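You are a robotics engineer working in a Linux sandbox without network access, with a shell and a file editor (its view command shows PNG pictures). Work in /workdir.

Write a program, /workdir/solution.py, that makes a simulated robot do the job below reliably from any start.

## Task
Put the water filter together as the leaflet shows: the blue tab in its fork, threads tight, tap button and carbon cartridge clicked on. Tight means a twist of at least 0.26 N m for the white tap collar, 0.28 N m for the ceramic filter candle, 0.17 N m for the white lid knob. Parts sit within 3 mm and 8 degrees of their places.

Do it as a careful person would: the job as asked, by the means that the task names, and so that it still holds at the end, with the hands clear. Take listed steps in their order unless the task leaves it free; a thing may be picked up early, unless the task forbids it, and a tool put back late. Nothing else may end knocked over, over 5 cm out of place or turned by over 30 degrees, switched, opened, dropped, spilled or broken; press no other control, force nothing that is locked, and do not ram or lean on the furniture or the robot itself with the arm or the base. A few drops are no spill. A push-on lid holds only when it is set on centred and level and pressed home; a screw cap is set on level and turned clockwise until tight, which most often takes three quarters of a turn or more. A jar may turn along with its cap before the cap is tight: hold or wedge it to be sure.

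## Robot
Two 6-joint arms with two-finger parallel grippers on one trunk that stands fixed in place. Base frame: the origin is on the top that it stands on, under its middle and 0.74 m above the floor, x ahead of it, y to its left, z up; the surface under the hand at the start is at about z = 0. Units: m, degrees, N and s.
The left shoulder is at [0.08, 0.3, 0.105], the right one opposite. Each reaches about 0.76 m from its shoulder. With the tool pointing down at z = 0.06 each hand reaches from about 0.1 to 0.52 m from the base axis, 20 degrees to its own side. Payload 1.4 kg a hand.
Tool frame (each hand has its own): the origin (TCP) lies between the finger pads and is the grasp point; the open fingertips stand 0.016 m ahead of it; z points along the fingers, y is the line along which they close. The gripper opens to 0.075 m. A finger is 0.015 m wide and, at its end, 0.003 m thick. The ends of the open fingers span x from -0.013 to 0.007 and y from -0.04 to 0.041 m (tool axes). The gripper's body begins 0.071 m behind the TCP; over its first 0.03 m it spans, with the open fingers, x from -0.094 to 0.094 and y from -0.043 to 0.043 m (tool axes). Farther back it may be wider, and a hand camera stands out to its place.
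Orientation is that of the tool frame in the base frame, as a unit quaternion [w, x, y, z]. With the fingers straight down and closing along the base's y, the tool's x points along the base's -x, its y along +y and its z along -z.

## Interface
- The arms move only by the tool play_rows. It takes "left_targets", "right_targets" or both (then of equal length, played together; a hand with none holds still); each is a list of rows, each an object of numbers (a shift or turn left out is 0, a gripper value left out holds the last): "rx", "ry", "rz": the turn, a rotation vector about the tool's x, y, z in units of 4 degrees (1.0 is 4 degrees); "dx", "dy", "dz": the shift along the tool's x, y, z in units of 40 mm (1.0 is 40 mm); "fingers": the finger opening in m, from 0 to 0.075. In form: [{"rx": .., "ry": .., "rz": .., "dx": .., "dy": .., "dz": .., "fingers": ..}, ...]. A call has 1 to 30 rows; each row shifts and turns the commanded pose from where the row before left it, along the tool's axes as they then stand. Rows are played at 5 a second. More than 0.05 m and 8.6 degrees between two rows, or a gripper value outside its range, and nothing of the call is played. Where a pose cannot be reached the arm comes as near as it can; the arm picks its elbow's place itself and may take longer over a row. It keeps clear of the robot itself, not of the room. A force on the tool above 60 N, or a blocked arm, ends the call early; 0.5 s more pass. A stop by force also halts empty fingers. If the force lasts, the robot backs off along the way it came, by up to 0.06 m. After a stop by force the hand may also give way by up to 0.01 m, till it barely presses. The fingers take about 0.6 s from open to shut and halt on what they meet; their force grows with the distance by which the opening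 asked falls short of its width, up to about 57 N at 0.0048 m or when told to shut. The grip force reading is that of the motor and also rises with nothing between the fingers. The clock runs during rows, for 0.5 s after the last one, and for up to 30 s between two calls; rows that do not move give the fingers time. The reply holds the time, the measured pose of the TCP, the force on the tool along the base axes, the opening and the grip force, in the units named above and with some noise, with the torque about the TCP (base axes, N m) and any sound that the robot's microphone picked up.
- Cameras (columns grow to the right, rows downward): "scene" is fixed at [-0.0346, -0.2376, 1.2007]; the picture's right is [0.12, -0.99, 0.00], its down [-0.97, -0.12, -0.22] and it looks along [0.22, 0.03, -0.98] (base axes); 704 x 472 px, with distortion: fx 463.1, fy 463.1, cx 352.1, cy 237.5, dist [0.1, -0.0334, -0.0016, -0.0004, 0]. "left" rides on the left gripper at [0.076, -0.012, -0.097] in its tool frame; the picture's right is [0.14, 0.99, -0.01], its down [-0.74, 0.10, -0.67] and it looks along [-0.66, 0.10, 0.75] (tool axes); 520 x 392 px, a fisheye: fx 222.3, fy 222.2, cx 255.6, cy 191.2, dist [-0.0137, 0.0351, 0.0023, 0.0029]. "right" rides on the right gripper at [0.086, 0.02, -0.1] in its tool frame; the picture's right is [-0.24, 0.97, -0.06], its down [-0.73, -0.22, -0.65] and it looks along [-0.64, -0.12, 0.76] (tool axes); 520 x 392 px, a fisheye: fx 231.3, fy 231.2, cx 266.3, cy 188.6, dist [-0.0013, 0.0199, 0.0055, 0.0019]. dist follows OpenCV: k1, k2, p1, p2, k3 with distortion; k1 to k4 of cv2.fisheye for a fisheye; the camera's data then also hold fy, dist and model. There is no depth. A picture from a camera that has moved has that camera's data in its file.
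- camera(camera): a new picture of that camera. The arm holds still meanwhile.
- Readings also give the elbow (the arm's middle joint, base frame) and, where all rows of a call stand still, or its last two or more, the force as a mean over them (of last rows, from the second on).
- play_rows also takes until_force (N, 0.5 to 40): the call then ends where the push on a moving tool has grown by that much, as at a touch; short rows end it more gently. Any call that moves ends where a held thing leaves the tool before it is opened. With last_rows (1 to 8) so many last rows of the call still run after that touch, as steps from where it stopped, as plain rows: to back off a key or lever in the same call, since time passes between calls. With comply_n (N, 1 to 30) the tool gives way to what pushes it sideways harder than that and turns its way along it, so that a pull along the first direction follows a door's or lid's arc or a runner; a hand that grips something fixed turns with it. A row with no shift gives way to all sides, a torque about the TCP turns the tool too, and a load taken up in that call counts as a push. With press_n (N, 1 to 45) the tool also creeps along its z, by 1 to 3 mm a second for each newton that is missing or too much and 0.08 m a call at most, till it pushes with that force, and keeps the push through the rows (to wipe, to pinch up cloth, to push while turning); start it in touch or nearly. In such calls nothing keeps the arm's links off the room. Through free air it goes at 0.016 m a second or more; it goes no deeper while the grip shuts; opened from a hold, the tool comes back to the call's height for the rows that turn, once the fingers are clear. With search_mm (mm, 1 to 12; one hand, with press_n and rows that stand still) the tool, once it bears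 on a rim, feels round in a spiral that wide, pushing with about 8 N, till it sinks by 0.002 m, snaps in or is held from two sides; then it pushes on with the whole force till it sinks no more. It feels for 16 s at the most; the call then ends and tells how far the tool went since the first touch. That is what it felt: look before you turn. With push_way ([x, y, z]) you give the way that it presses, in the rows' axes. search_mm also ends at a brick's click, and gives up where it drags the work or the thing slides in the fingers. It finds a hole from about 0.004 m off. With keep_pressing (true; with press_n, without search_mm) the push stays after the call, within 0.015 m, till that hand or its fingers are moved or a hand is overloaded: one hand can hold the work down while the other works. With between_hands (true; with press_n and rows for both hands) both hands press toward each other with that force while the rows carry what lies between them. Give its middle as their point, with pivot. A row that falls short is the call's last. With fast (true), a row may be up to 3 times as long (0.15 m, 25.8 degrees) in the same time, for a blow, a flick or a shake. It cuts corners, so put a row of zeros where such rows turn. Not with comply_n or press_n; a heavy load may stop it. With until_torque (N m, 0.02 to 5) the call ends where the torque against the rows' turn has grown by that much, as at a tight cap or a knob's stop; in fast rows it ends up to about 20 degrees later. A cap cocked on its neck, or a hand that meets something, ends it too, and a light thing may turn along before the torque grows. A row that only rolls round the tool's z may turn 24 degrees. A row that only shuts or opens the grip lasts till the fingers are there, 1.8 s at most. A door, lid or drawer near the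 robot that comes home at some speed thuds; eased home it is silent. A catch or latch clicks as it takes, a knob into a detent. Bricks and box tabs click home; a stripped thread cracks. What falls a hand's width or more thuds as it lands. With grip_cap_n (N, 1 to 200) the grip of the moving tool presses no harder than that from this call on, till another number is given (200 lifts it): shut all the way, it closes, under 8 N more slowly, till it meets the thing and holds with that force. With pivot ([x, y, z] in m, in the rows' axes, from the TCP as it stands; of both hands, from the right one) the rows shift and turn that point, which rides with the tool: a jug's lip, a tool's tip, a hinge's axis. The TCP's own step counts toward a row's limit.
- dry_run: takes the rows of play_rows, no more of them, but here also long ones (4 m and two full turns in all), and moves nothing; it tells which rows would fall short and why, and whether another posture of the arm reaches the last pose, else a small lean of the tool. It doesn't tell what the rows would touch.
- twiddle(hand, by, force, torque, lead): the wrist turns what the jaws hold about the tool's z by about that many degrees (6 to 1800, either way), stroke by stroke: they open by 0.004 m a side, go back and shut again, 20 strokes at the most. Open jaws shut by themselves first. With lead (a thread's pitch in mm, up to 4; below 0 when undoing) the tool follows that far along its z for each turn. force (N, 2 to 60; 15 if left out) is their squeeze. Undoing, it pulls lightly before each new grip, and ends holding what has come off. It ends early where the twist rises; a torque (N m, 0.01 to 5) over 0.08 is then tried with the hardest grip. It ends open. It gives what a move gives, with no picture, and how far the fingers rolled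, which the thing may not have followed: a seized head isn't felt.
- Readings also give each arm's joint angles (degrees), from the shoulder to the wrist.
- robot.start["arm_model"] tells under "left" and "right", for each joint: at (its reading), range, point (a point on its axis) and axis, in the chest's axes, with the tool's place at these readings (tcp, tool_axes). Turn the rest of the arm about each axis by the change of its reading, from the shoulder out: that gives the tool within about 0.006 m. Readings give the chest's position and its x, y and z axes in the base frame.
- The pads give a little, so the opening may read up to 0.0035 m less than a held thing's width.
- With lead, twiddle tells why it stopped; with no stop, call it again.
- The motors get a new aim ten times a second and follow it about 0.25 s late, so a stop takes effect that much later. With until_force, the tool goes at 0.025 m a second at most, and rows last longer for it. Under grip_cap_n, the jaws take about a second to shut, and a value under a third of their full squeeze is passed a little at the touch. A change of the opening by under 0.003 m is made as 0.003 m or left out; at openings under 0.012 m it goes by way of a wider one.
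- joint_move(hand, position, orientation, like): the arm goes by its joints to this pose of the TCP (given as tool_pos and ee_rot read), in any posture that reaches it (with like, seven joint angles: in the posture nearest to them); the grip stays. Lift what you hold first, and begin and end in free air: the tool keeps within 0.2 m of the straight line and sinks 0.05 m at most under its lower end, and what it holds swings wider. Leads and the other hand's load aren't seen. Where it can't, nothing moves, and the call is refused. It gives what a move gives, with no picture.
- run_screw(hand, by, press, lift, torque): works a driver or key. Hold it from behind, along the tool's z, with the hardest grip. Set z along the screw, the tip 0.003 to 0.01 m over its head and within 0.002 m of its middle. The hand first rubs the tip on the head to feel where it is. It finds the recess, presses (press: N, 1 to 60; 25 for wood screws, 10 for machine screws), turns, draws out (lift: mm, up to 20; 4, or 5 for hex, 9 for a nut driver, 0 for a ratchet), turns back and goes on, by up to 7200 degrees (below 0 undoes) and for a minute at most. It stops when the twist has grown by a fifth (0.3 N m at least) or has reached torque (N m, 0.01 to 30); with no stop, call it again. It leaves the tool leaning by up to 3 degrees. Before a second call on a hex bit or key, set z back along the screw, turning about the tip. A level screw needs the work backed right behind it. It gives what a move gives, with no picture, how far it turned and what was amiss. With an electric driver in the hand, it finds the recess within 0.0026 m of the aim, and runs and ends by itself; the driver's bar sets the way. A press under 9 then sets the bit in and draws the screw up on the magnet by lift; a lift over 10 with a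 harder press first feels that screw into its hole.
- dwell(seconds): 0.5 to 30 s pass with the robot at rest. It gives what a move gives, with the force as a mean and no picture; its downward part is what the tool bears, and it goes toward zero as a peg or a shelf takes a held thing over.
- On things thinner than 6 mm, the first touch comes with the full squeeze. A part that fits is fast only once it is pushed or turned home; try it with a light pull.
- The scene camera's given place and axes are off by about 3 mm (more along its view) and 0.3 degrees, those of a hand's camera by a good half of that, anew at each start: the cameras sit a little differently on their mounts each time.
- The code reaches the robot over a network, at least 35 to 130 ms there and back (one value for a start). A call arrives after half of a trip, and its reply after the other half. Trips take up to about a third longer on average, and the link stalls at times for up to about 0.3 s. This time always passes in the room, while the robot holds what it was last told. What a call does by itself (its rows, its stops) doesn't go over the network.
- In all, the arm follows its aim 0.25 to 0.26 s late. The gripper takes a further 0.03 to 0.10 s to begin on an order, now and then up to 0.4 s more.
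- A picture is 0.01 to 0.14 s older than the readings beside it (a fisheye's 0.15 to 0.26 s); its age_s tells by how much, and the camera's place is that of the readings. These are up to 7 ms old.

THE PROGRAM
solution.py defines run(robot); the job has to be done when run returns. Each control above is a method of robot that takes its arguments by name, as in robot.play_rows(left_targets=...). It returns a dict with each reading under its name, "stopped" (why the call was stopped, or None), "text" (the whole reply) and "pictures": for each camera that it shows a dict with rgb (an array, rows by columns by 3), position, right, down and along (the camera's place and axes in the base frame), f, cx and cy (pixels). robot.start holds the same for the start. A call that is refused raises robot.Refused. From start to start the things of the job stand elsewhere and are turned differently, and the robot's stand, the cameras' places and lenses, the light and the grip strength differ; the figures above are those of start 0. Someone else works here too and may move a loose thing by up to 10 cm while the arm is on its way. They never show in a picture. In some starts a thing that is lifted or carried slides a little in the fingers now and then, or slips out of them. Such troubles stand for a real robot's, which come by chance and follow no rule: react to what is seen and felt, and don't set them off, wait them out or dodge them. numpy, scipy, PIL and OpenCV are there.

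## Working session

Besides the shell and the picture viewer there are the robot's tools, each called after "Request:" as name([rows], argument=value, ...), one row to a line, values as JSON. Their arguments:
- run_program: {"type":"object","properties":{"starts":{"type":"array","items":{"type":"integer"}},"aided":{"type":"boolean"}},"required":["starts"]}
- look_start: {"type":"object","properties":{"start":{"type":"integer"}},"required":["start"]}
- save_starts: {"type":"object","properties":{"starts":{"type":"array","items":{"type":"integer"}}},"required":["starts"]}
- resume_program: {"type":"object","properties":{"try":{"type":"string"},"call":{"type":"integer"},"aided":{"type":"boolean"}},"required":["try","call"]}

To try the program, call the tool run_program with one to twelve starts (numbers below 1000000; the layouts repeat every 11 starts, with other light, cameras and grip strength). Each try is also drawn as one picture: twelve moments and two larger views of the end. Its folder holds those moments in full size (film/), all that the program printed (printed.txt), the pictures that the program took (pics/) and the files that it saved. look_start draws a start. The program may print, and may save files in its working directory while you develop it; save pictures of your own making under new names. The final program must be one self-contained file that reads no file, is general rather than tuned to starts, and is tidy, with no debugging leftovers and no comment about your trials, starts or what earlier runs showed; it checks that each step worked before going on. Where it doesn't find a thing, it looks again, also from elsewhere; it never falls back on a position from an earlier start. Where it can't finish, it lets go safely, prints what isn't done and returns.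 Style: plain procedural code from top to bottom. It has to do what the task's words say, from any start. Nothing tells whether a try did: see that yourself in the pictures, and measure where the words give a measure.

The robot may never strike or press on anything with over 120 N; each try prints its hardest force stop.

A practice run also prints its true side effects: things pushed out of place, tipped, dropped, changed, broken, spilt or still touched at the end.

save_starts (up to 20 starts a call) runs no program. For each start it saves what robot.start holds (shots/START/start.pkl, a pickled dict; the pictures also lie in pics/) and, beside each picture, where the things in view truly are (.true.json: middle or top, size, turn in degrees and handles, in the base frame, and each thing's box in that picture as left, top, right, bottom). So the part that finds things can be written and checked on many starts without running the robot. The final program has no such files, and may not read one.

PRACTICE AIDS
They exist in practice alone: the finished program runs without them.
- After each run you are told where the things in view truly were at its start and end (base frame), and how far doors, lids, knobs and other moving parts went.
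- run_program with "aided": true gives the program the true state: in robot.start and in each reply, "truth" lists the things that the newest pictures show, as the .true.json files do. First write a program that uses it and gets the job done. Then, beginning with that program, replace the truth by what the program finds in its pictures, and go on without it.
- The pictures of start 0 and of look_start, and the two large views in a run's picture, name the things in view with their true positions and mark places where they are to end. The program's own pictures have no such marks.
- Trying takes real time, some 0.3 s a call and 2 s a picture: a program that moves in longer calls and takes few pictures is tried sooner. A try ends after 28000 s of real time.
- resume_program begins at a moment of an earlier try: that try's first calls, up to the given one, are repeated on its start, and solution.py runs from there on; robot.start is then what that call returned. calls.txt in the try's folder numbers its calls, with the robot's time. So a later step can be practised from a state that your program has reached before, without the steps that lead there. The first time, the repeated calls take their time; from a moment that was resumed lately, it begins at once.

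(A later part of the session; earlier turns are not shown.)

Request:
run_program(starts=[0,1,2,3,4,5,6,7,8,9,10], aided=true)

```text
start 0: the program ran to its end; ended at 14 s after 9 calls; force stops 0; side effects: none; picture: runs/022_start0/film.png
truly, at the start (base frame, m): filter base middle [0.398, -0.194, 0.064], turned -82.0 degrees; red tap seal middle [0.329, -0.494, 0.002], turned -167.0 degrees; tap spindle middle [0.161, 0.115, 0.03], turned 110.0 degrees; mineral stone cartridge middle [0.317, 0.211, 0.02], turned -126.0 degrees; candle deck middle [0.486, -0.393, 0.022], turned -86.0 degrees; black rubber washer middle [0.283, -0.512, 0.002], turned -174.0 degrees; blue mesh sleeve middle [0.151, -0.019, 0.034], turned -142.0 degrees; black rubber washer middle [0.081, -0.131, 0.002], turned 48.0 degrees; blue mesh sleeve middle [0.116, -0.574, 0.034], turned -171.0 degrees; black rubber washer middle [0.034, 0.11, 0.002], turned 176.0 degrees; blue mesh sleeve middle [0.418, -0.643, 0.034], turned -134.0 degrees; clear upper tank middle [0.469, 0.047, 0.058], turned 0.0 degrees; blue filter lid middle [0.427, 0.297, 0.023], turned 59.0 degrees; white tap collar middle [0.213, -0.066, 0.01], turned -69.0 degrees; blue tap button middle [0.363, -0.07, 0.009], turned -110.0 degrees; black carbon cartridge middle [0.29, 0.137, 0.015], turned 42.0 degrees
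truly, at the end (base frame, m): filter base middle [0.398, -0.194, 0.064], turned -82.0 degrees; red tap seal middle [0.329, -0.494, 0.002], turned -167.0 degrees; tap spindle middle [0.161, 0.115, 0.03], turned 110.0 degrees; mineral stone cartridge middle [0.317, 0.211, 0.02], turned -126.0 degrees; candle deck middle [0.486, -0.393, 0.022], turned -86.0 degrees; black rubber washer middle [0.283, -0.512, 0.002], turned -174.0 degrees; blue mesh sleeve middle [0.151, -0.019, 0.034], turned -142.0 degrees; black rubber washer middle [0.081, -0.131, 0.002], turned 48.0 degrees; blue mesh sleeve middle [0.116, -0.574, 0.034], turned -171.0 degrees; black rubber washer middle [0.034, 0.11, 0.002], turned 176.0 degrees; blue mesh sleeve middle [0.418, -0.643, 0.034], turned -134.0 degrees; clear upper tank middle [0.469, 0.047, 0.058], turned 0.0 degrees; blue filter lid middle [0.427, 0.297, 0.023], turned 59.0 degrees; white tap collar middle [0.213, -0.066, 0.01], turned -69.0 degrees; blue tap button middle [0.363, -0.07, 0.009], turned -110.0 degrees; black carbon cartridge middle [0.29, 0.137, 0.015], turned 42.0 degrees
real 9 cpu 1 {'play_rows': [6, 7, 14], 'camera': [3, 2, 0]}

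start 1: the program ran to its end; ended at 14 s after 9 calls; force stops 0; side effects: none; picture: runs/022_start1/film.png
truly, at the start (base frame, m): filter base middle [0.375, -0.085, 0.055], turned -92.0 degrees; red tap seal middle [0.402, -0.522, -0.007], turned -153.0 degrees; tap spindle middle [0.152, 0.049, 0.021], turned 112.0 degrees; mineral stone cartridge middle [0.315, 0.079, 0.011], turned -59.0 degrees; candle deck middle [0.494, 0.333, 0.013], turned -74.0 degrees; black rubber washer middle [0.318, -0.426, -0.007], turned -156.0 degrees; blue mesh sleeve middle [0.539, 0.001, 0.025], turned -160.0 degrees; black rubber washer middle [0.121, 0.121, -0.007], turned 76.0 degrees; blue mesh sleeve middle [0.228, -0.465, 0.025], turned 158.0 degrees; black rubber washer middle [0.189, -0.243, -0.007], turned 2.0 degrees; blue mesh sleeve middle [0.496, -0.498, 0.025], turned 3.0 degrees; clear upper tank middle [0.477, 0.133, 0.049], turned -70.0 degrees; blue filter lid middle [0.481, -0.332, 0.014], turned -141.0 degrees; white tap collar middle [0.118, 0.215, 0.001], turned 51.0 degrees; blue tap button middle [0.26, 0.262, 0.0], turned -105.0 degrees; black carbon cartridge middle [0.263, 0.35, 0.005], turned 139.0 degrees
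truly, at the end (base frame, m): filter base middle [0.375, -0.085, 0.055], turned -92.0 degrees; red tap seal middle [0.402, -0.522, -0.007], turned -153.0 degrees; tap spindle middle [0.152, 0.049, 0.021], turned 112.0 degrees; mineral stone cartridge middle [0.315, 0.079, 0.011], turned -59.0 degrees; candle deck middle [0.494, 0.333, 0.013], turned -74.0 degrees; black rubber washer middle [0.318, -0.426, -0.007], turned -156.0 degrees; blue mesh sleeve middle [0.539, 0.001, 0.025], turned -160.0 degrees; black rubber washer middle [0.121, 0.121, -0.007], turned 76.0 degrees; blue mesh sleeve middle [0.228, -0.465, 0.025], turned 158.0 degrees; black rubber washer middle [0.189, -0.243, -0.007], turned 2.0 degrees; blue mesh sleeve middle [0.496, -0.498, 0.025], turned 3.0 degrees; clear upper tank middle [0.477, 0.133, 0.049], turned -70.0 degrees; blue filter lid middle [0.481, -0.332, 0.014], turned -141.0 degrees; white tap collar middle [0.118, 0.215, 0.001], turned 51.0 degrees; blue tap button middle [0.26, 0.262, 0.0], turned -105.0 degrees; black carbon cartridge middle [0.263, 0.35, 0.005], turned 139.0 degrees
real 9 cpu 1 {'play_rows': [6, 7, 13], 'camera': [3, 2, 0]}

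start 2: the program ran to its end; ended at 14 s after 9 calls; force stops 0; side effects: none; picture: runs/022_start2/film.png
truly, at the start (base frame, m): filter base middle [0.363, 0.059, 0.055], turned -97.0 degrees; red tap seal middle [0.322, -0.067, -0.001], turned -79.0 degrees; tap spindle middle [0.164, 0.047, 0.024], turned 4.0 degrees; mineral stone cartridge middle [0.503, 0.117, 0.015], turned -28.0 degrees; candle deck middle [0.465, -0.134, 0.017], turned -71.0 degrees; black rubber washer middle [0.287, -0.167, -0.001], turned 15.0 degrees; blue mesh sleeve middle [0.109, 0.188, 0.028], turned 135.0 degrees; black rubber washer middle [0.173, -0.008, -0.001], turned -139.0 degrees; blue mesh sleeve middle [0.278, -0.311, 0.028], turned 27.0 degrees; black rubber washer middle [0.255, -0.23, -0.001], turned -100.0 degrees; blue mesh sleeve middle [0.101, -0.067, 0.028], turned 83.0 degrees; clear upper tank middle [0.425, 0.285, 0.049], turned -77.0 degrees; blue filter lid middle [0.645, 0.426, 0.018], turned -172.0 degrees; white tap collar middle [0.092, 0.417, 0.006], turned 143.0 degrees; blue tap button middle [0.23, 0.219, 0.005], turned -95.0 degrees; black carbon cartridge middle [0.389, 0.541, 0.01], turned -3.0 degrees
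truly, at the end (base frame, m): filter base middle [0.363, 0.059, 0.055], turned -97.0 degrees; red tap seal middle [0.322, -0.067, -0.001], turned -79.0 degrees; tap spindle middle [0.164, 0.047, 0.024], turned 4.0 degrees; mineral stone cartridge middle [0.503, 0.117, 0.015], turned -28.0 degrees; candle deck middle [0.465, -0.134, 0.017], turned -71.0 degrees; black rubber washer middle [0.287, -0.167, -0.001], turned 15.0 degrees; blue mesh sleeve middle [0.109, 0.188, 0.028], turned 135.0 degrees; black rubber washer middle [0.173, -0.008, -0.001], turned -139.0 degrees; blue mesh sleeve middle [0.278, -0.311, 0.028], turned 27.0 degrees; black rubber washer middle [0.255, -0.23, -0.001], turned -100.0 degrees; blue mesh sleeve middle [0.101, -0.067, 0.028], turned 83.0 degrees; clear upper tank middle [0.425, 0.285, 0.049], turned -77.0 degrees; blue filter lid middle [0.645, 0.426, 0.018], turned -172.0 degrees; white tap collar middle [0.092, 0.417, 0.006], turned 143.0 degrees; blue tap button middle [0.23, 0.219, 0.005], turned -95.0 degrees; black carbon cartridge middle [0.389, 0.541, 0.01], turned -3.0 degrees
real 9 cpu 1 {'play_rows': [6, 7, 14], 'camera': [3, 2, 0]}

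start 3: the program ran to its end; ended at 13 s after 9 calls; force stops 0; side effects: none; picture: runs/022_start3/film.png
truly, at the start (base frame, m): filter base middle [0.414, -0.049, 0.06], turned -75.0 degrees; red tap seal middle [0.135, -0.32, 0.001], turned -10.0 degrees; tap spindle middle [0.463, -0.379, 0.028], turned 150.0 degrees; mineral stone cartridge middle [0.149, 0.201, 0.018], turned -159.0 degrees; candle deck middle [0.583, 0.403, 0.02], turned -77.0 degrees; black rubber washer middle [0.337, 0.147, 0.001], turned 64.0 degrees; blue mesh sleeve middle [0.384, 0.47, 0.032], turned 106.0 degrees; blue mesh sleeve middle [0.331, 0.42, 0.032], turned 93.0 degrees; black rubber washer middle [0.308, -0.311, 0.001], turned 119.0 degrees; blue mesh sleeve middle [0.092, -0.127, 0.032], turned -43.0 degrees; clear upper tank middle [0.473, 0.207, 0.054], turned -116.0 degrees; blue filter lid middle [0.447, -0.239, 0.021], turned 84.0 degrees; white tap collar middle [0.253, 0.299, 0.008], turned -9.0 degrees; blue tap button middle [0.156, 0.35, 0.007], turned -50.0 degrees; black carbon cartridge middle [0.391, 0.362, 0.013], turned -98.0 degrees; ceramic filter candle middle [0.332, -0.173, 0.017], turned -96.0 degrees
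truly, at the end (base frame, m): filter base middle [0.414, -0.049, 0.06], turned -75.0 degrees; red tap seal middle [0.135, -0.32, 0.001], turned -10.0 degrees; tap spindle middle [0.463, -0.379, 0.028], turned 150.0 degrees; mineral stone cartridge middle [0.149, 0.201, 0.018], turned -159.0 degrees; candle deck middle [0.583, 0.403, 0.02], turned -77.0 degrees; black rubber washer middle [0.337, 0.147, 0.001], turned 64.0 degrees; blue mesh sleeve middle [0.384, 0.47, 0.032], turned 106.0 degrees; black rubber washer middle [0.132, -0.417, 0.001], turned 30.0 degrees; blue mesh sleeve middle [0.331, 0.42, 0.032], turned 93.0 degrees; black rubber washer middle [0.308, -0.311, 0.001], turned 119.0 degrees; blue mesh sleeve middle [0.092, -0.127, 0.032], turned -43.0 degrees; clear upper tank middle [0.473, 0.207, 0.054], turned -116.0 degrees; blue filter lid middle [0.447, -0.239, 0.021], turned 84.0 degrees; white tap collar middle [0.253, 0.299, 0.008], turned -9.0 degrees; blue tap button middle [0.156, 0.35, 0.007], turned -50.0 degrees; black carbon cartridge middle [0.391, 0.362, 0.013], turned -98.0 degrees
real 8 cpu 1 {'play_rows': [6, 6, 13], 'camera': [3, 2, 0]}

start 4: the program ran to its end; ended at 14 s after 9 calls; force stops 0; side effects: none; picture: runs/022_start4/film.png
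truly, at the start (base frame, m): filter base middle [0.347, 0.131, 0.055], turned -91.0 degrees; red tap seal middle [0.23, 0.504, -0.004], turned 157.0 degrees; tap spindle middle [0.261, 0.635, 0.023], turned -12.0 degrees; mineral stone cartridge middle [0.386, 0.461, 0.013], turned 180.0 degrees; candle deck middle [0.445, -0.06, 0.015], turned -18.0 degrees; black rubber washer middle [0.121, -0.127, -0.004], turned -165.0 degrees; blue mesh sleeve middle [0.159, 0.54, 0.027], turned 58.0 degrees; black rubber washer middle [0.188, 0.046, -0.004], turned 137.0 degrees; blue mesh sleeve middle [0.239, -0.233, 0.027], turned -94.0 degrees; black rubber washer middle [0.352, -0.317, -0.004], turned -153.0 degrees; blue mesh sleeve middle [0.628, -0.153, 0.027], turned -40.0 degrees; clear upper tank middle [0.484, 0.375, 0.049], turned -87.0 degrees; blue filter lid middle [0.441, 0.624, 0.016], turned -83.0 degrees; white tap collar middle [0.361, 0.4, 0.003], turned 71.0 degrees; blue tap button middle [0.232, 0.315, 0.002], turned 1.0 degrees; black carbon cartridge middle [0.343, 0.344, 0.008], turned 21.0 degrees
truly, at the end (base frame, m): filter base middle [0.347, 0.131, 0.055], turned -91.0 degrees; red tap seal middle [0.23, 0.504, -0.004], turned 157.0 degrees; tap spindle middle [0.261, 0.635, 0.023], turned -12.0 degrees; mineral stone cartridge middle [0.386, 0.461, 0.013], turned 180.0 degrees; candle deck middle [0.445, -0.06, 0.015], turned -18.0 degrees; black rubber washer middle [0.121, -0.127, -0.004], turned -165.0 degrees; blue mesh sleeve middle [0.159, 0.54, 0.027], turned 58.0 degrees; black rubber washer middle [0.188, 0.046, -0.004], turned 137.0 degrees; blue mesh sleeve middle [0.239, -0.233, 0.027], turned -94.0 degrees; black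 rubber washer middle [0.352, -0.317, -0.004], turned -153.0 degrees; blue mesh sleeve middle [0.628, -0.153, 0.027], turned -40.0 degrees; clear upper tank middle [0.484, 0.375, 0.049], turned -87.0 degrees; blue filter lid middle [0.441, 0.624, 0.016], turned -83.0 degrees; white tap collar middle [0.361, 0.4, 0.003], turned 71.0 degrees; blue tap button middle [0.232, 0.315, 0.002], turned 1.0 degrees; black carbon cartridge middle [0.343, 0.344, 0.008], turned 21.0 degrees
real 8 cpu 1 {'play_rows': [6, 6, 14], 'camera': [3, 2, 0]}

start 5: the program ran to its end; ended at 14 s after 9 calls; force stops 0; side effects: none; picture: runs/022_start5/film.png
truly, at the start (base frame, m): filter base middle [0.354, 0.237, 0.049], turned -97.0 degrees; red tap seal middle [0.479, -0.211, -0.006], turned -123.0 degrees; tap spindle middle [0.309, -0.053, 0.019], turned 138.0 degrees; mineral stone cartridge middle [0.149, 0.233, 0.01], turned -113.0 degrees; candle deck middle [0.622, 0.634, 0.012], turned -89.0 degrees; black rubber washer middle [0.265, 0.102, -0.006], turned -126.0 degrees; blue mesh sleeve middle [0.175, 0.336, 0.023], turned 33.0 degrees; black rubber washer middle [0.06, 0.1, -0.006], turned -149.0 degrees; blue mesh sleeve middle [0.338, -0.107, 0.023], turned -107.0 degrees; black rubber washer middle [0.163, 0.151, -0.006], turned 130.0 degrees; blue mesh sleeve middle [0.267, 0.481, 0.023], turned 176.0 degrees; clear upper tank middle [0.559, 0.359, 0.043], turned -90.0 degrees; blue filter lid middle [0.469, -0.062, 0.013], turned 23.0 degrees; white tap collar middle [0.106, 0.527, 0.001], turned -155.0 degrees; blue tap button middle [0.269, 0.558, 0.0], turned -17.0 degrees; black carbon cartridge middle [0.402, 0.625, 0.005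], turned -156.0 degrees
truly, at the end (base frame, m): filter base middle [0.354, 0.237, 0.049], turned -97.0 degrees; red tap seal middle [0.479, -0.211, -0.006], turned -123.0 degrees; tap spindle middle [0.309, -0.053, 0.019], turned 138.0 degrees; mineral stone cartridge middle [0.149, 0.233, 0.01], turned -113.0 degrees; candle deck middle [0.622, 0.634, 0.012], turned -89.0 degrees; black rubber washer middle [0.265, 0.102, -0.006], turned -126.0 degrees; blue mesh sleeve middle [0.175, 0.336, 0.023], turned 33.0 degrees; black rubber washer middle [0.06, 0.1, -0.006], turned -149.0 degrees; blue mesh sleeve middle [0.338, -0.107, 0.023], turned -107.0 degrees; black rubber washer middle [0.163, 0.151, -0.006], turned 130.0 degrees; blue mesh sleeve middle [0.267, 0.481, 0.023], turned 176.0 degrees; clear upper tank middle [0.559, 0.359, 0.043], turned -90.0 degrees; blue filter lid middle [0.469, -0.062, 0.013], turned 23.0 degrees; white tap collar middle [0.106, 0.527, 0.001], turned -155.0 degrees; blue tap button middle [0.269, 0.558, 0.0], turned -17.0 degrees; black carbon cartridge middle [0.402, 0.625, 0.005], turned -156.0 degrees
real 9 cpu 1 {'play_rows': [6, 7, 14], 'camera': [3, 2, 0]}

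start 6: the program ran to its end; ended at 14 s after 9 calls; force stops 0; side effects: none; picture: runs/022_start6/film.png
truly, at the start (base frame, m): filter base middle [0.341, -0.016, 0.061], turned -78.0 degrees; red tap seal middle [0.172, -0.004, 0.001], turned -61.0 degrees; tap spindle middle [0.271, 0.136, 0.028], turned -157.0 degrees; mineral stone cartridge middle [0.338, 0.214, 0.018], turned -98.0 degrees; candle deck middle [0.508, 0.499, 0.021], turned -87.0 degrees; black rubber washer middle [0.202, 0.152, 0.001], turned -155.0 degrees; blue mesh sleeve middle [0.308, 0.333, 0.032], turned -130.0 degrees; black rubber washer middle [0.263, -0.179, 0.001], turned 176.0 degrees; blue mesh sleeve middle [0.369, -0.424, 0.032], turned 19.0 degrees; black rubber washer middle [0.207, -0.149, 0.001], turned -65.0 degrees; blue mesh sleeve middle [0.205, -0.398, 0.032], turned 137.0 degrees; clear upper tank middle [0.486, 0.231, 0.055], turned 175.0 degrees; blue filter lid middle [0.454, -0.236, 0.022], turned -30.0 degrees; white tap collar middle [0.354, 0.283, 0.009], turned -110.0 degrees; blue tap button middle [0.152, 0.076, 0.008], turned -144.0 degrees; black carbon cartridge middle [0.146, 0.404, 0.013], turned -171.0 degrees
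truly, at the end (base frame, m): filter base middle [0.341, -0.016, 0.061], turned -78.0 degrees; red tap seal middle [0.172, -0.004, 0.001], turned -61.0 degrees; tap spindle middle [0.271, 0.136, 0.028], turned -157.0 degrees; mineral stone cartridge middle [0.338, 0.214, 0.018], turned -98.0 degrees; candle deck middle [0.508, 0.499, 0.021], turned -87.0 degrees; black rubber washer middle [0.202, 0.152, 0.001], turned -155.0 degrees; blue mesh sleeve middle [0.308, 0.333, 0.032], turned -130.0 degrees; black rubber washer middle [0.263, -0.179, 0.001], turned 176.0 degrees; blue mesh sleeve middle [0.369, -0.424, 0.032], turned 19.0 degrees; black rubber washer middle [0.207, -0.149, 0.001], turned -65.0 degrees; blue mesh sleeve middle [0.205, -0.398, 0.032], turned 137.0 degrees; clear upper tank middle [0.486, 0.231, 0.055], turned 175.0 degrees; blue filter lid middle [0.454, -0.236, 0.022], turned -30.0 degrees; white tap collar middle [0.354, 0.283, 0.009], turned -110.0 degrees; blue tap button middle [0.152, 0.076, 0.008], turned -144.0 degrees; black carbon cartridge middle [0.146, 0.404, 0.013], turned -171.0 degrees
real 9 cpu 1 {'play_rows': [6, 7, 14], 'camera': [3, 2, 0]}

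start 7: the program ran to its end; ended at 14 s after 9 calls; force stops 0; side effects: none; picture: runs/022_start7/film.png
truly, at the start (base frame, m): filter base middle [0.366, 0.205, 0.061], turned -110.0 degrees; red tap seal middle [0.138, 0.043, 0.0], turned -23.0 degrees; tap spindle middle [0.492, 0.26, 0.028], turned 59.0 degrees; mineral stone cartridge middle [0.135, 0.426, 0.017], turned -68.0 degrees; candle deck middle [0.456, -0.036, 0.02], turned -99.0 degrees; black rubber washer middle [0.228, 0.446, 0.0], turned 98.0 degrees; blue mesh sleeve middle [0.394, 0.592, 0.032], turned 59.0 degrees; black rubber washer middle [0.457, -0.215, 0.0], turned 81.0 degrees; blue mesh sleeve middle [0.267, -0.164, 0.032], turned -127.0 degrees; black rubber washer middle [0.336, 0.021, 0.0], turned -161.0 degrees; blue mesh sleeve middle [0.189, -0.253, 0.032], turned -16.0 degrees; clear upper tank middle [0.491, 0.39, 0.055], turned -95.0 degrees; blue filter lid middle [0.689, 0.572, 0.021], turned -67.0 degrees; white tap collar middle [0.308, 0.3, 0.008], turned -58.0 degrees; blue tap button middle [0.167, 0.339, 0.007], turned 124.0 degrees; black carbon cartridge middle [0.259, 0.62, 0.012], turned -8.0 degrees
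truly, at the end (base frame, m): filter base middle [0.366, 0.205, 0.061], turned -110.0 degrees; red tap seal middle [0.138, 0.043, 0.0], turned -23.0 degrees; tap spindle middle [0.492, 0.26, 0.028], turned 59.0 degrees; mineral stone cartridge middle [0.135, 0.426, 0.017], turned -68.0 degrees; candle deck middle [0.456, -0.036, 0.02], turned -99.0 degrees; black rubber washer middle [0.228, 0.446, 0.0], turned 98.0 degrees; blue mesh sleeve middle [0.394, 0.592, 0.032], turned 59.0 degrees; black rubber washer middle [0.457, -0.215, 0.0], turned 81.0 degrees; blue mesh sleeve middle [0.267, -0.164, 0.032], turned -127.0 degrees; black rubber washer middle [0.336, 0.021, 0.0], turned -161.0 degrees; blue mesh sleeve middle [0.189, -0.253, 0.032], turned -16.0 degrees; clear upper tank middle [0.491, 0.39, 0.055], turned -95.0 degrees; blue filter lid middle [0.689, 0.572, 0.021], turned -67.0 degrees; white tap collar middle [0.308, 0.3, 0.008], turned -58.0 degrees; blue tap button middle [0.167, 0.339, 0.007], turned 124.0 degrees; black carbon cartridge middle [0.259, 0.62, 0.012], turned -8.0 degrees
real 8 cpu 1 {'play_rows': [6, 6, 14], 'camera': [3, 2, 0]}

start 8: the program ran to its end; ended at 13 s after 9 calls; force stops 0; side effects: none; picture: runs/022_start8/film.png
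truly, at the start (base frame, m): filter base middle [0.359, 0.028, 0.05], turned -103.0 degrees; red tap seal middle [0.234, -0.375, -0.005], turned -130.0 degrees; tap spindle middle [0.309, 0.198, 0.02], turned 177.0 degrees; mineral stone cartridge middle [0.34, 0.265, 0.01], turned 116.0 degrees; candle deck middle [0.466, -0.165, 0.013], turned -107.0 degrees; black rubber washer middle [0.154, -0.212, -0.005], turned -33.0 degrees; blue mesh sleeve middle [0.273, 0.532, 0.023], turned 3.0 degrees; black rubber washer middle [0.537, -0.065, -0.005], turned 138.0 degrees; blue mesh sleeve middle [0.32, -0.383, 0.023], turned -86.0 degrees; black rubber washer middle [0.567, 0.041, -0.005], turned 94.0 degrees; blue mesh sleeve middle [0.311, -0.281, 0.023], turned -15.0 degrees; clear upper tank middle [0.496, 0.247, 0.044], turned -92.0 degrees; blue filter lid middle [0.569, 0.486, 0.013], turned 12.0 degrees; white tap collar middle [0.166, 0.088, 0.002], turned 109.0 degrees; blue tap button middle [0.329, 0.318, 0.0], turned 132.0 degrees; black carbon cartridge middle [0.329, 0.395, 0.006], turned 162.0 degrees
truly, at the end (base frame, m): filter base middle [0.359, 0.028, 0.05], turned -103.0 degrees; red tap seal middle [0.234, -0.375, -0.005], turned -130.0 degrees; tap spindle middle [0.309, 0.198, 0.02], turned 177.0 degrees; mineral stone cartridge middle [0.34, 0.265, 0.01], turned 116.0 degrees; candle deck middle [0.466, -0.165, 0.013], turned -107.0 degrees; black rubber washer middle [0.154, -0.212, -0.005], turned -33.0 degrees; blue mesh sleeve middle [0.273, 0.532, 0.023], turned 3.0 degrees; black rubber washer middle [0.537, -0.065, -0.005], turned 138.0 degrees; blue mesh sleeve middle [0.32, -0.383, 0.023], turned -86.0 degrees; black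 rubber washer middle [0.567, 0.041, -0.005], turned 94.0 degrees; blue mesh sleeve middle [0.311, -0.281, 0.023], turned -15.0 degrees; clear upper tank middle [0.496, 0.247, 0.044], turned -92.0 degrees; blue filter lid middle [0.569, 0.486, 0.013], turned 12.0 degrees; white tap collar middle [0.166, 0.088, 0.002], turned 109.0 degrees; blue tap button middle [0.329, 0.318, 0.0], turned 132.0 degrees; black carbon cartridge middle [0.329, 0.395, 0.006], turned 162.0 degrees
real 9 cpu 1 {'play_rows': [6, 6, 13], 'camera': [3, 2, 0]}

start 9: the program ran to its end; ended at 14 s after 9 calls; force stops 0; side effects: none; picture: runs/022_start9/film.png
truly, at the start (base frame, m): filter base middle [0.312, 0.231, 0.054], turned -95.0 degrees; red tap seal middle [0.505, 0.275, -0.005], turned 63.0 degrees; tap spindle middle [0.514, 0.3, 0.021], turned -86.0 degrees; mineral stone cartridge middle [0.254, 0.499, 0.011], turned 105.0 degrees; candle deck middle [0.44, -0.009, 0.014], turned -83.0 degrees; black rubber washer middle [0.133, 0.077, -0.005], turned 144.0 degrees; blue mesh sleeve middle [0.001, 0.432, 0.026], turned 17.0 degrees; black rubber washer middle [0.089, -0.144, -0.005], turned -133.0 degrees; blue mesh sleeve middle [0.267, -0.111, 0.026], turned 35.0 degrees; black rubber washer middle [0.154, -0.041, -0.005], turned 17.0 degrees; blue mesh sleeve middle [0.575, -0.154, 0.026], turned -46.0 degrees; clear upper tank middle [0.413, 0.429, 0.048], turned -100.0 degrees; blue filter lid middle [0.515, 0.69, 0.015], turned -47.0 degrees; white tap collar middle [0.18, 0.519, 0.002], turned 179.0 degrees; blue tap button middle [0.263, 0.378, 0.001], turned -179.0 degrees; black carbon cartridge middle [0.158, 0.627, 0.006],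 turned -75.0 degrees
truly, at the end (base frame, m): filter base middle [0.312, 0.231, 0.054], turned -95.0 degrees; red tap seal middle [0.505, 0.275, -0.005], turned 63.0 degrees; tap spindle middle [0.514, 0.3, 0.021], turned -86.0 degrees; mineral stone cartridge middle [0.254, 0.499, 0.011], turned 105.0 degrees; candle deck middle [0.44, -0.009, 0.014], turned -83.0 degrees; black rubber washer middle [0.133, 0.077, -0.005], turned 144.0 degrees; black rubber washer middle [0.089, -0.144, -0.005], turned -133.0 degrees; blue mesh sleeve middle [0.267, -0.111, 0.026], turned 35.0 degrees; black rubber washer middle [0.154, -0.041, -0.005], turned 17.0 degrees; blue mesh sleeve middle [0.575, -0.154, 0.026], turned -46.0 degrees; clear upper tank middle [0.413, 0.429, 0.048], turned -100.0 degrees; blue filter lid middle [0.515, 0.69, 0.015], turned -47.0 degrees; white tap collar middle [0.18, 0.519, 0.002], turned 179.0 degrees; blue tap button middle [0.263, 0.378, 0.001], turned -179.0 degrees; black carbon cartridge middle [0.158, 0.627, 0.006], turned -75.0 degrees; ceramic filter candle middle [0.343, -0.151, 0.01], turned 98.0 degrees
real 8 cpu 1 {'play_rows': [6, 6, 14], 'camera': [3, 2, 0]}

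start 10: the program ran to its end; ended at 13 s after 9 calls; force stops 0; side effects: none; picture: runs/022_start10/film.png
truly, at the start (base frame, m): filter base middle [0.336, 0.236, 0.058], turned -80.0 degrees; red tap seal middle [0.481, 0.26, -0.001], turned -37.0 degrees; tap spindle middle [0.328, -0.095, 0.025], turned 177.0 degrees; mineral stone cartridge middle [0.345, 0.61, 0.016], turned 162.0 degrees; candle deck middle [0.482, 0.0, 0.018], turned -86.0 degrees; black rubber washer middle [0.043, 0.608, -0.001], turned 9.0 degrees; blue mesh sleeve middle [0.146, 0.378, 0.029], turned -166.0 degrees; black rubber washer middle [0.145, -0.049, -0.001], turned -22.0 degrees; blue mesh sleeve middle [0.154, 0.009, 0.029], turned -14.0 degrees; black rubber washer middle [0.263, 0.123, -0.001], turned -101.0 degrees; blue mesh sleeve middle [0.143, 0.485, 0.029], turned 6.0 degrees; clear upper tank middle [0.445, 0.497, 0.052], turned -75.0 degrees; blue filter lid middle [0.607, 0.69, 0.019], turned -10.0 degrees; white tap collar middle [0.278, 0.482, 0.006], turned 30.0 degrees; blue tap button middle [0.229, 0.779, 0.005], turned 9.0 degrees; black carbon cartridge middle [0.483, 0.358, 0.011], turned 175.0 degrees
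truly, at the end (base frame, m): filter base middle [0.336, 0.236, 0.058], turned -80.0 degrees; red tap seal middle [0.481, 0.26, -0.001], turned -37.0 degrees; tap spindle middle [0.328, -0.095, 0.025], turned 177.0 degrees; mineral stone cartridge middle [0.345, 0.61, 0.016], turned 162.0 degrees; candle deck middle [0.482, 0.0, 0.018], turned -86.0 degrees; blue mesh sleeve middle [0.146, 0.378, 0.029], turned -166.0 degrees; black rubber washer middle [0.145, -0.049, -0.001], turned -22.0 degrees; blue mesh sleeve middle [0.154, 0.009, 0.029], turned -14.0 degrees; black rubber washer middle [0.263, 0.123, -0.001], turned -101.0 degrees; blue mesh sleeve middle [0.143, 0.485, 0.029], turned 6.0 degrees; clear upper tank middle [0.445, 0.497, 0.052], turned -75.0 degrees; blue filter lid middle [0.607, 0.69, 0.019], turned -10.0 degrees; white tap collar middle [0.278, 0.482, 0.006], turned 30.0 degrees; blue tap button middle [0.229, 0.779, 0.005], turned 9.0 degrees; black carbon cartridge middle [0.483, 0.358, 0.011], turned 175.0 degrees; ceramic filter candle middle [0.21, -0.191, 0.015], turned -132.0 degrees
real 8 cpu 1 {'play_rows': [6, 6, 13], 'camera': [3, 2, 0]}
```

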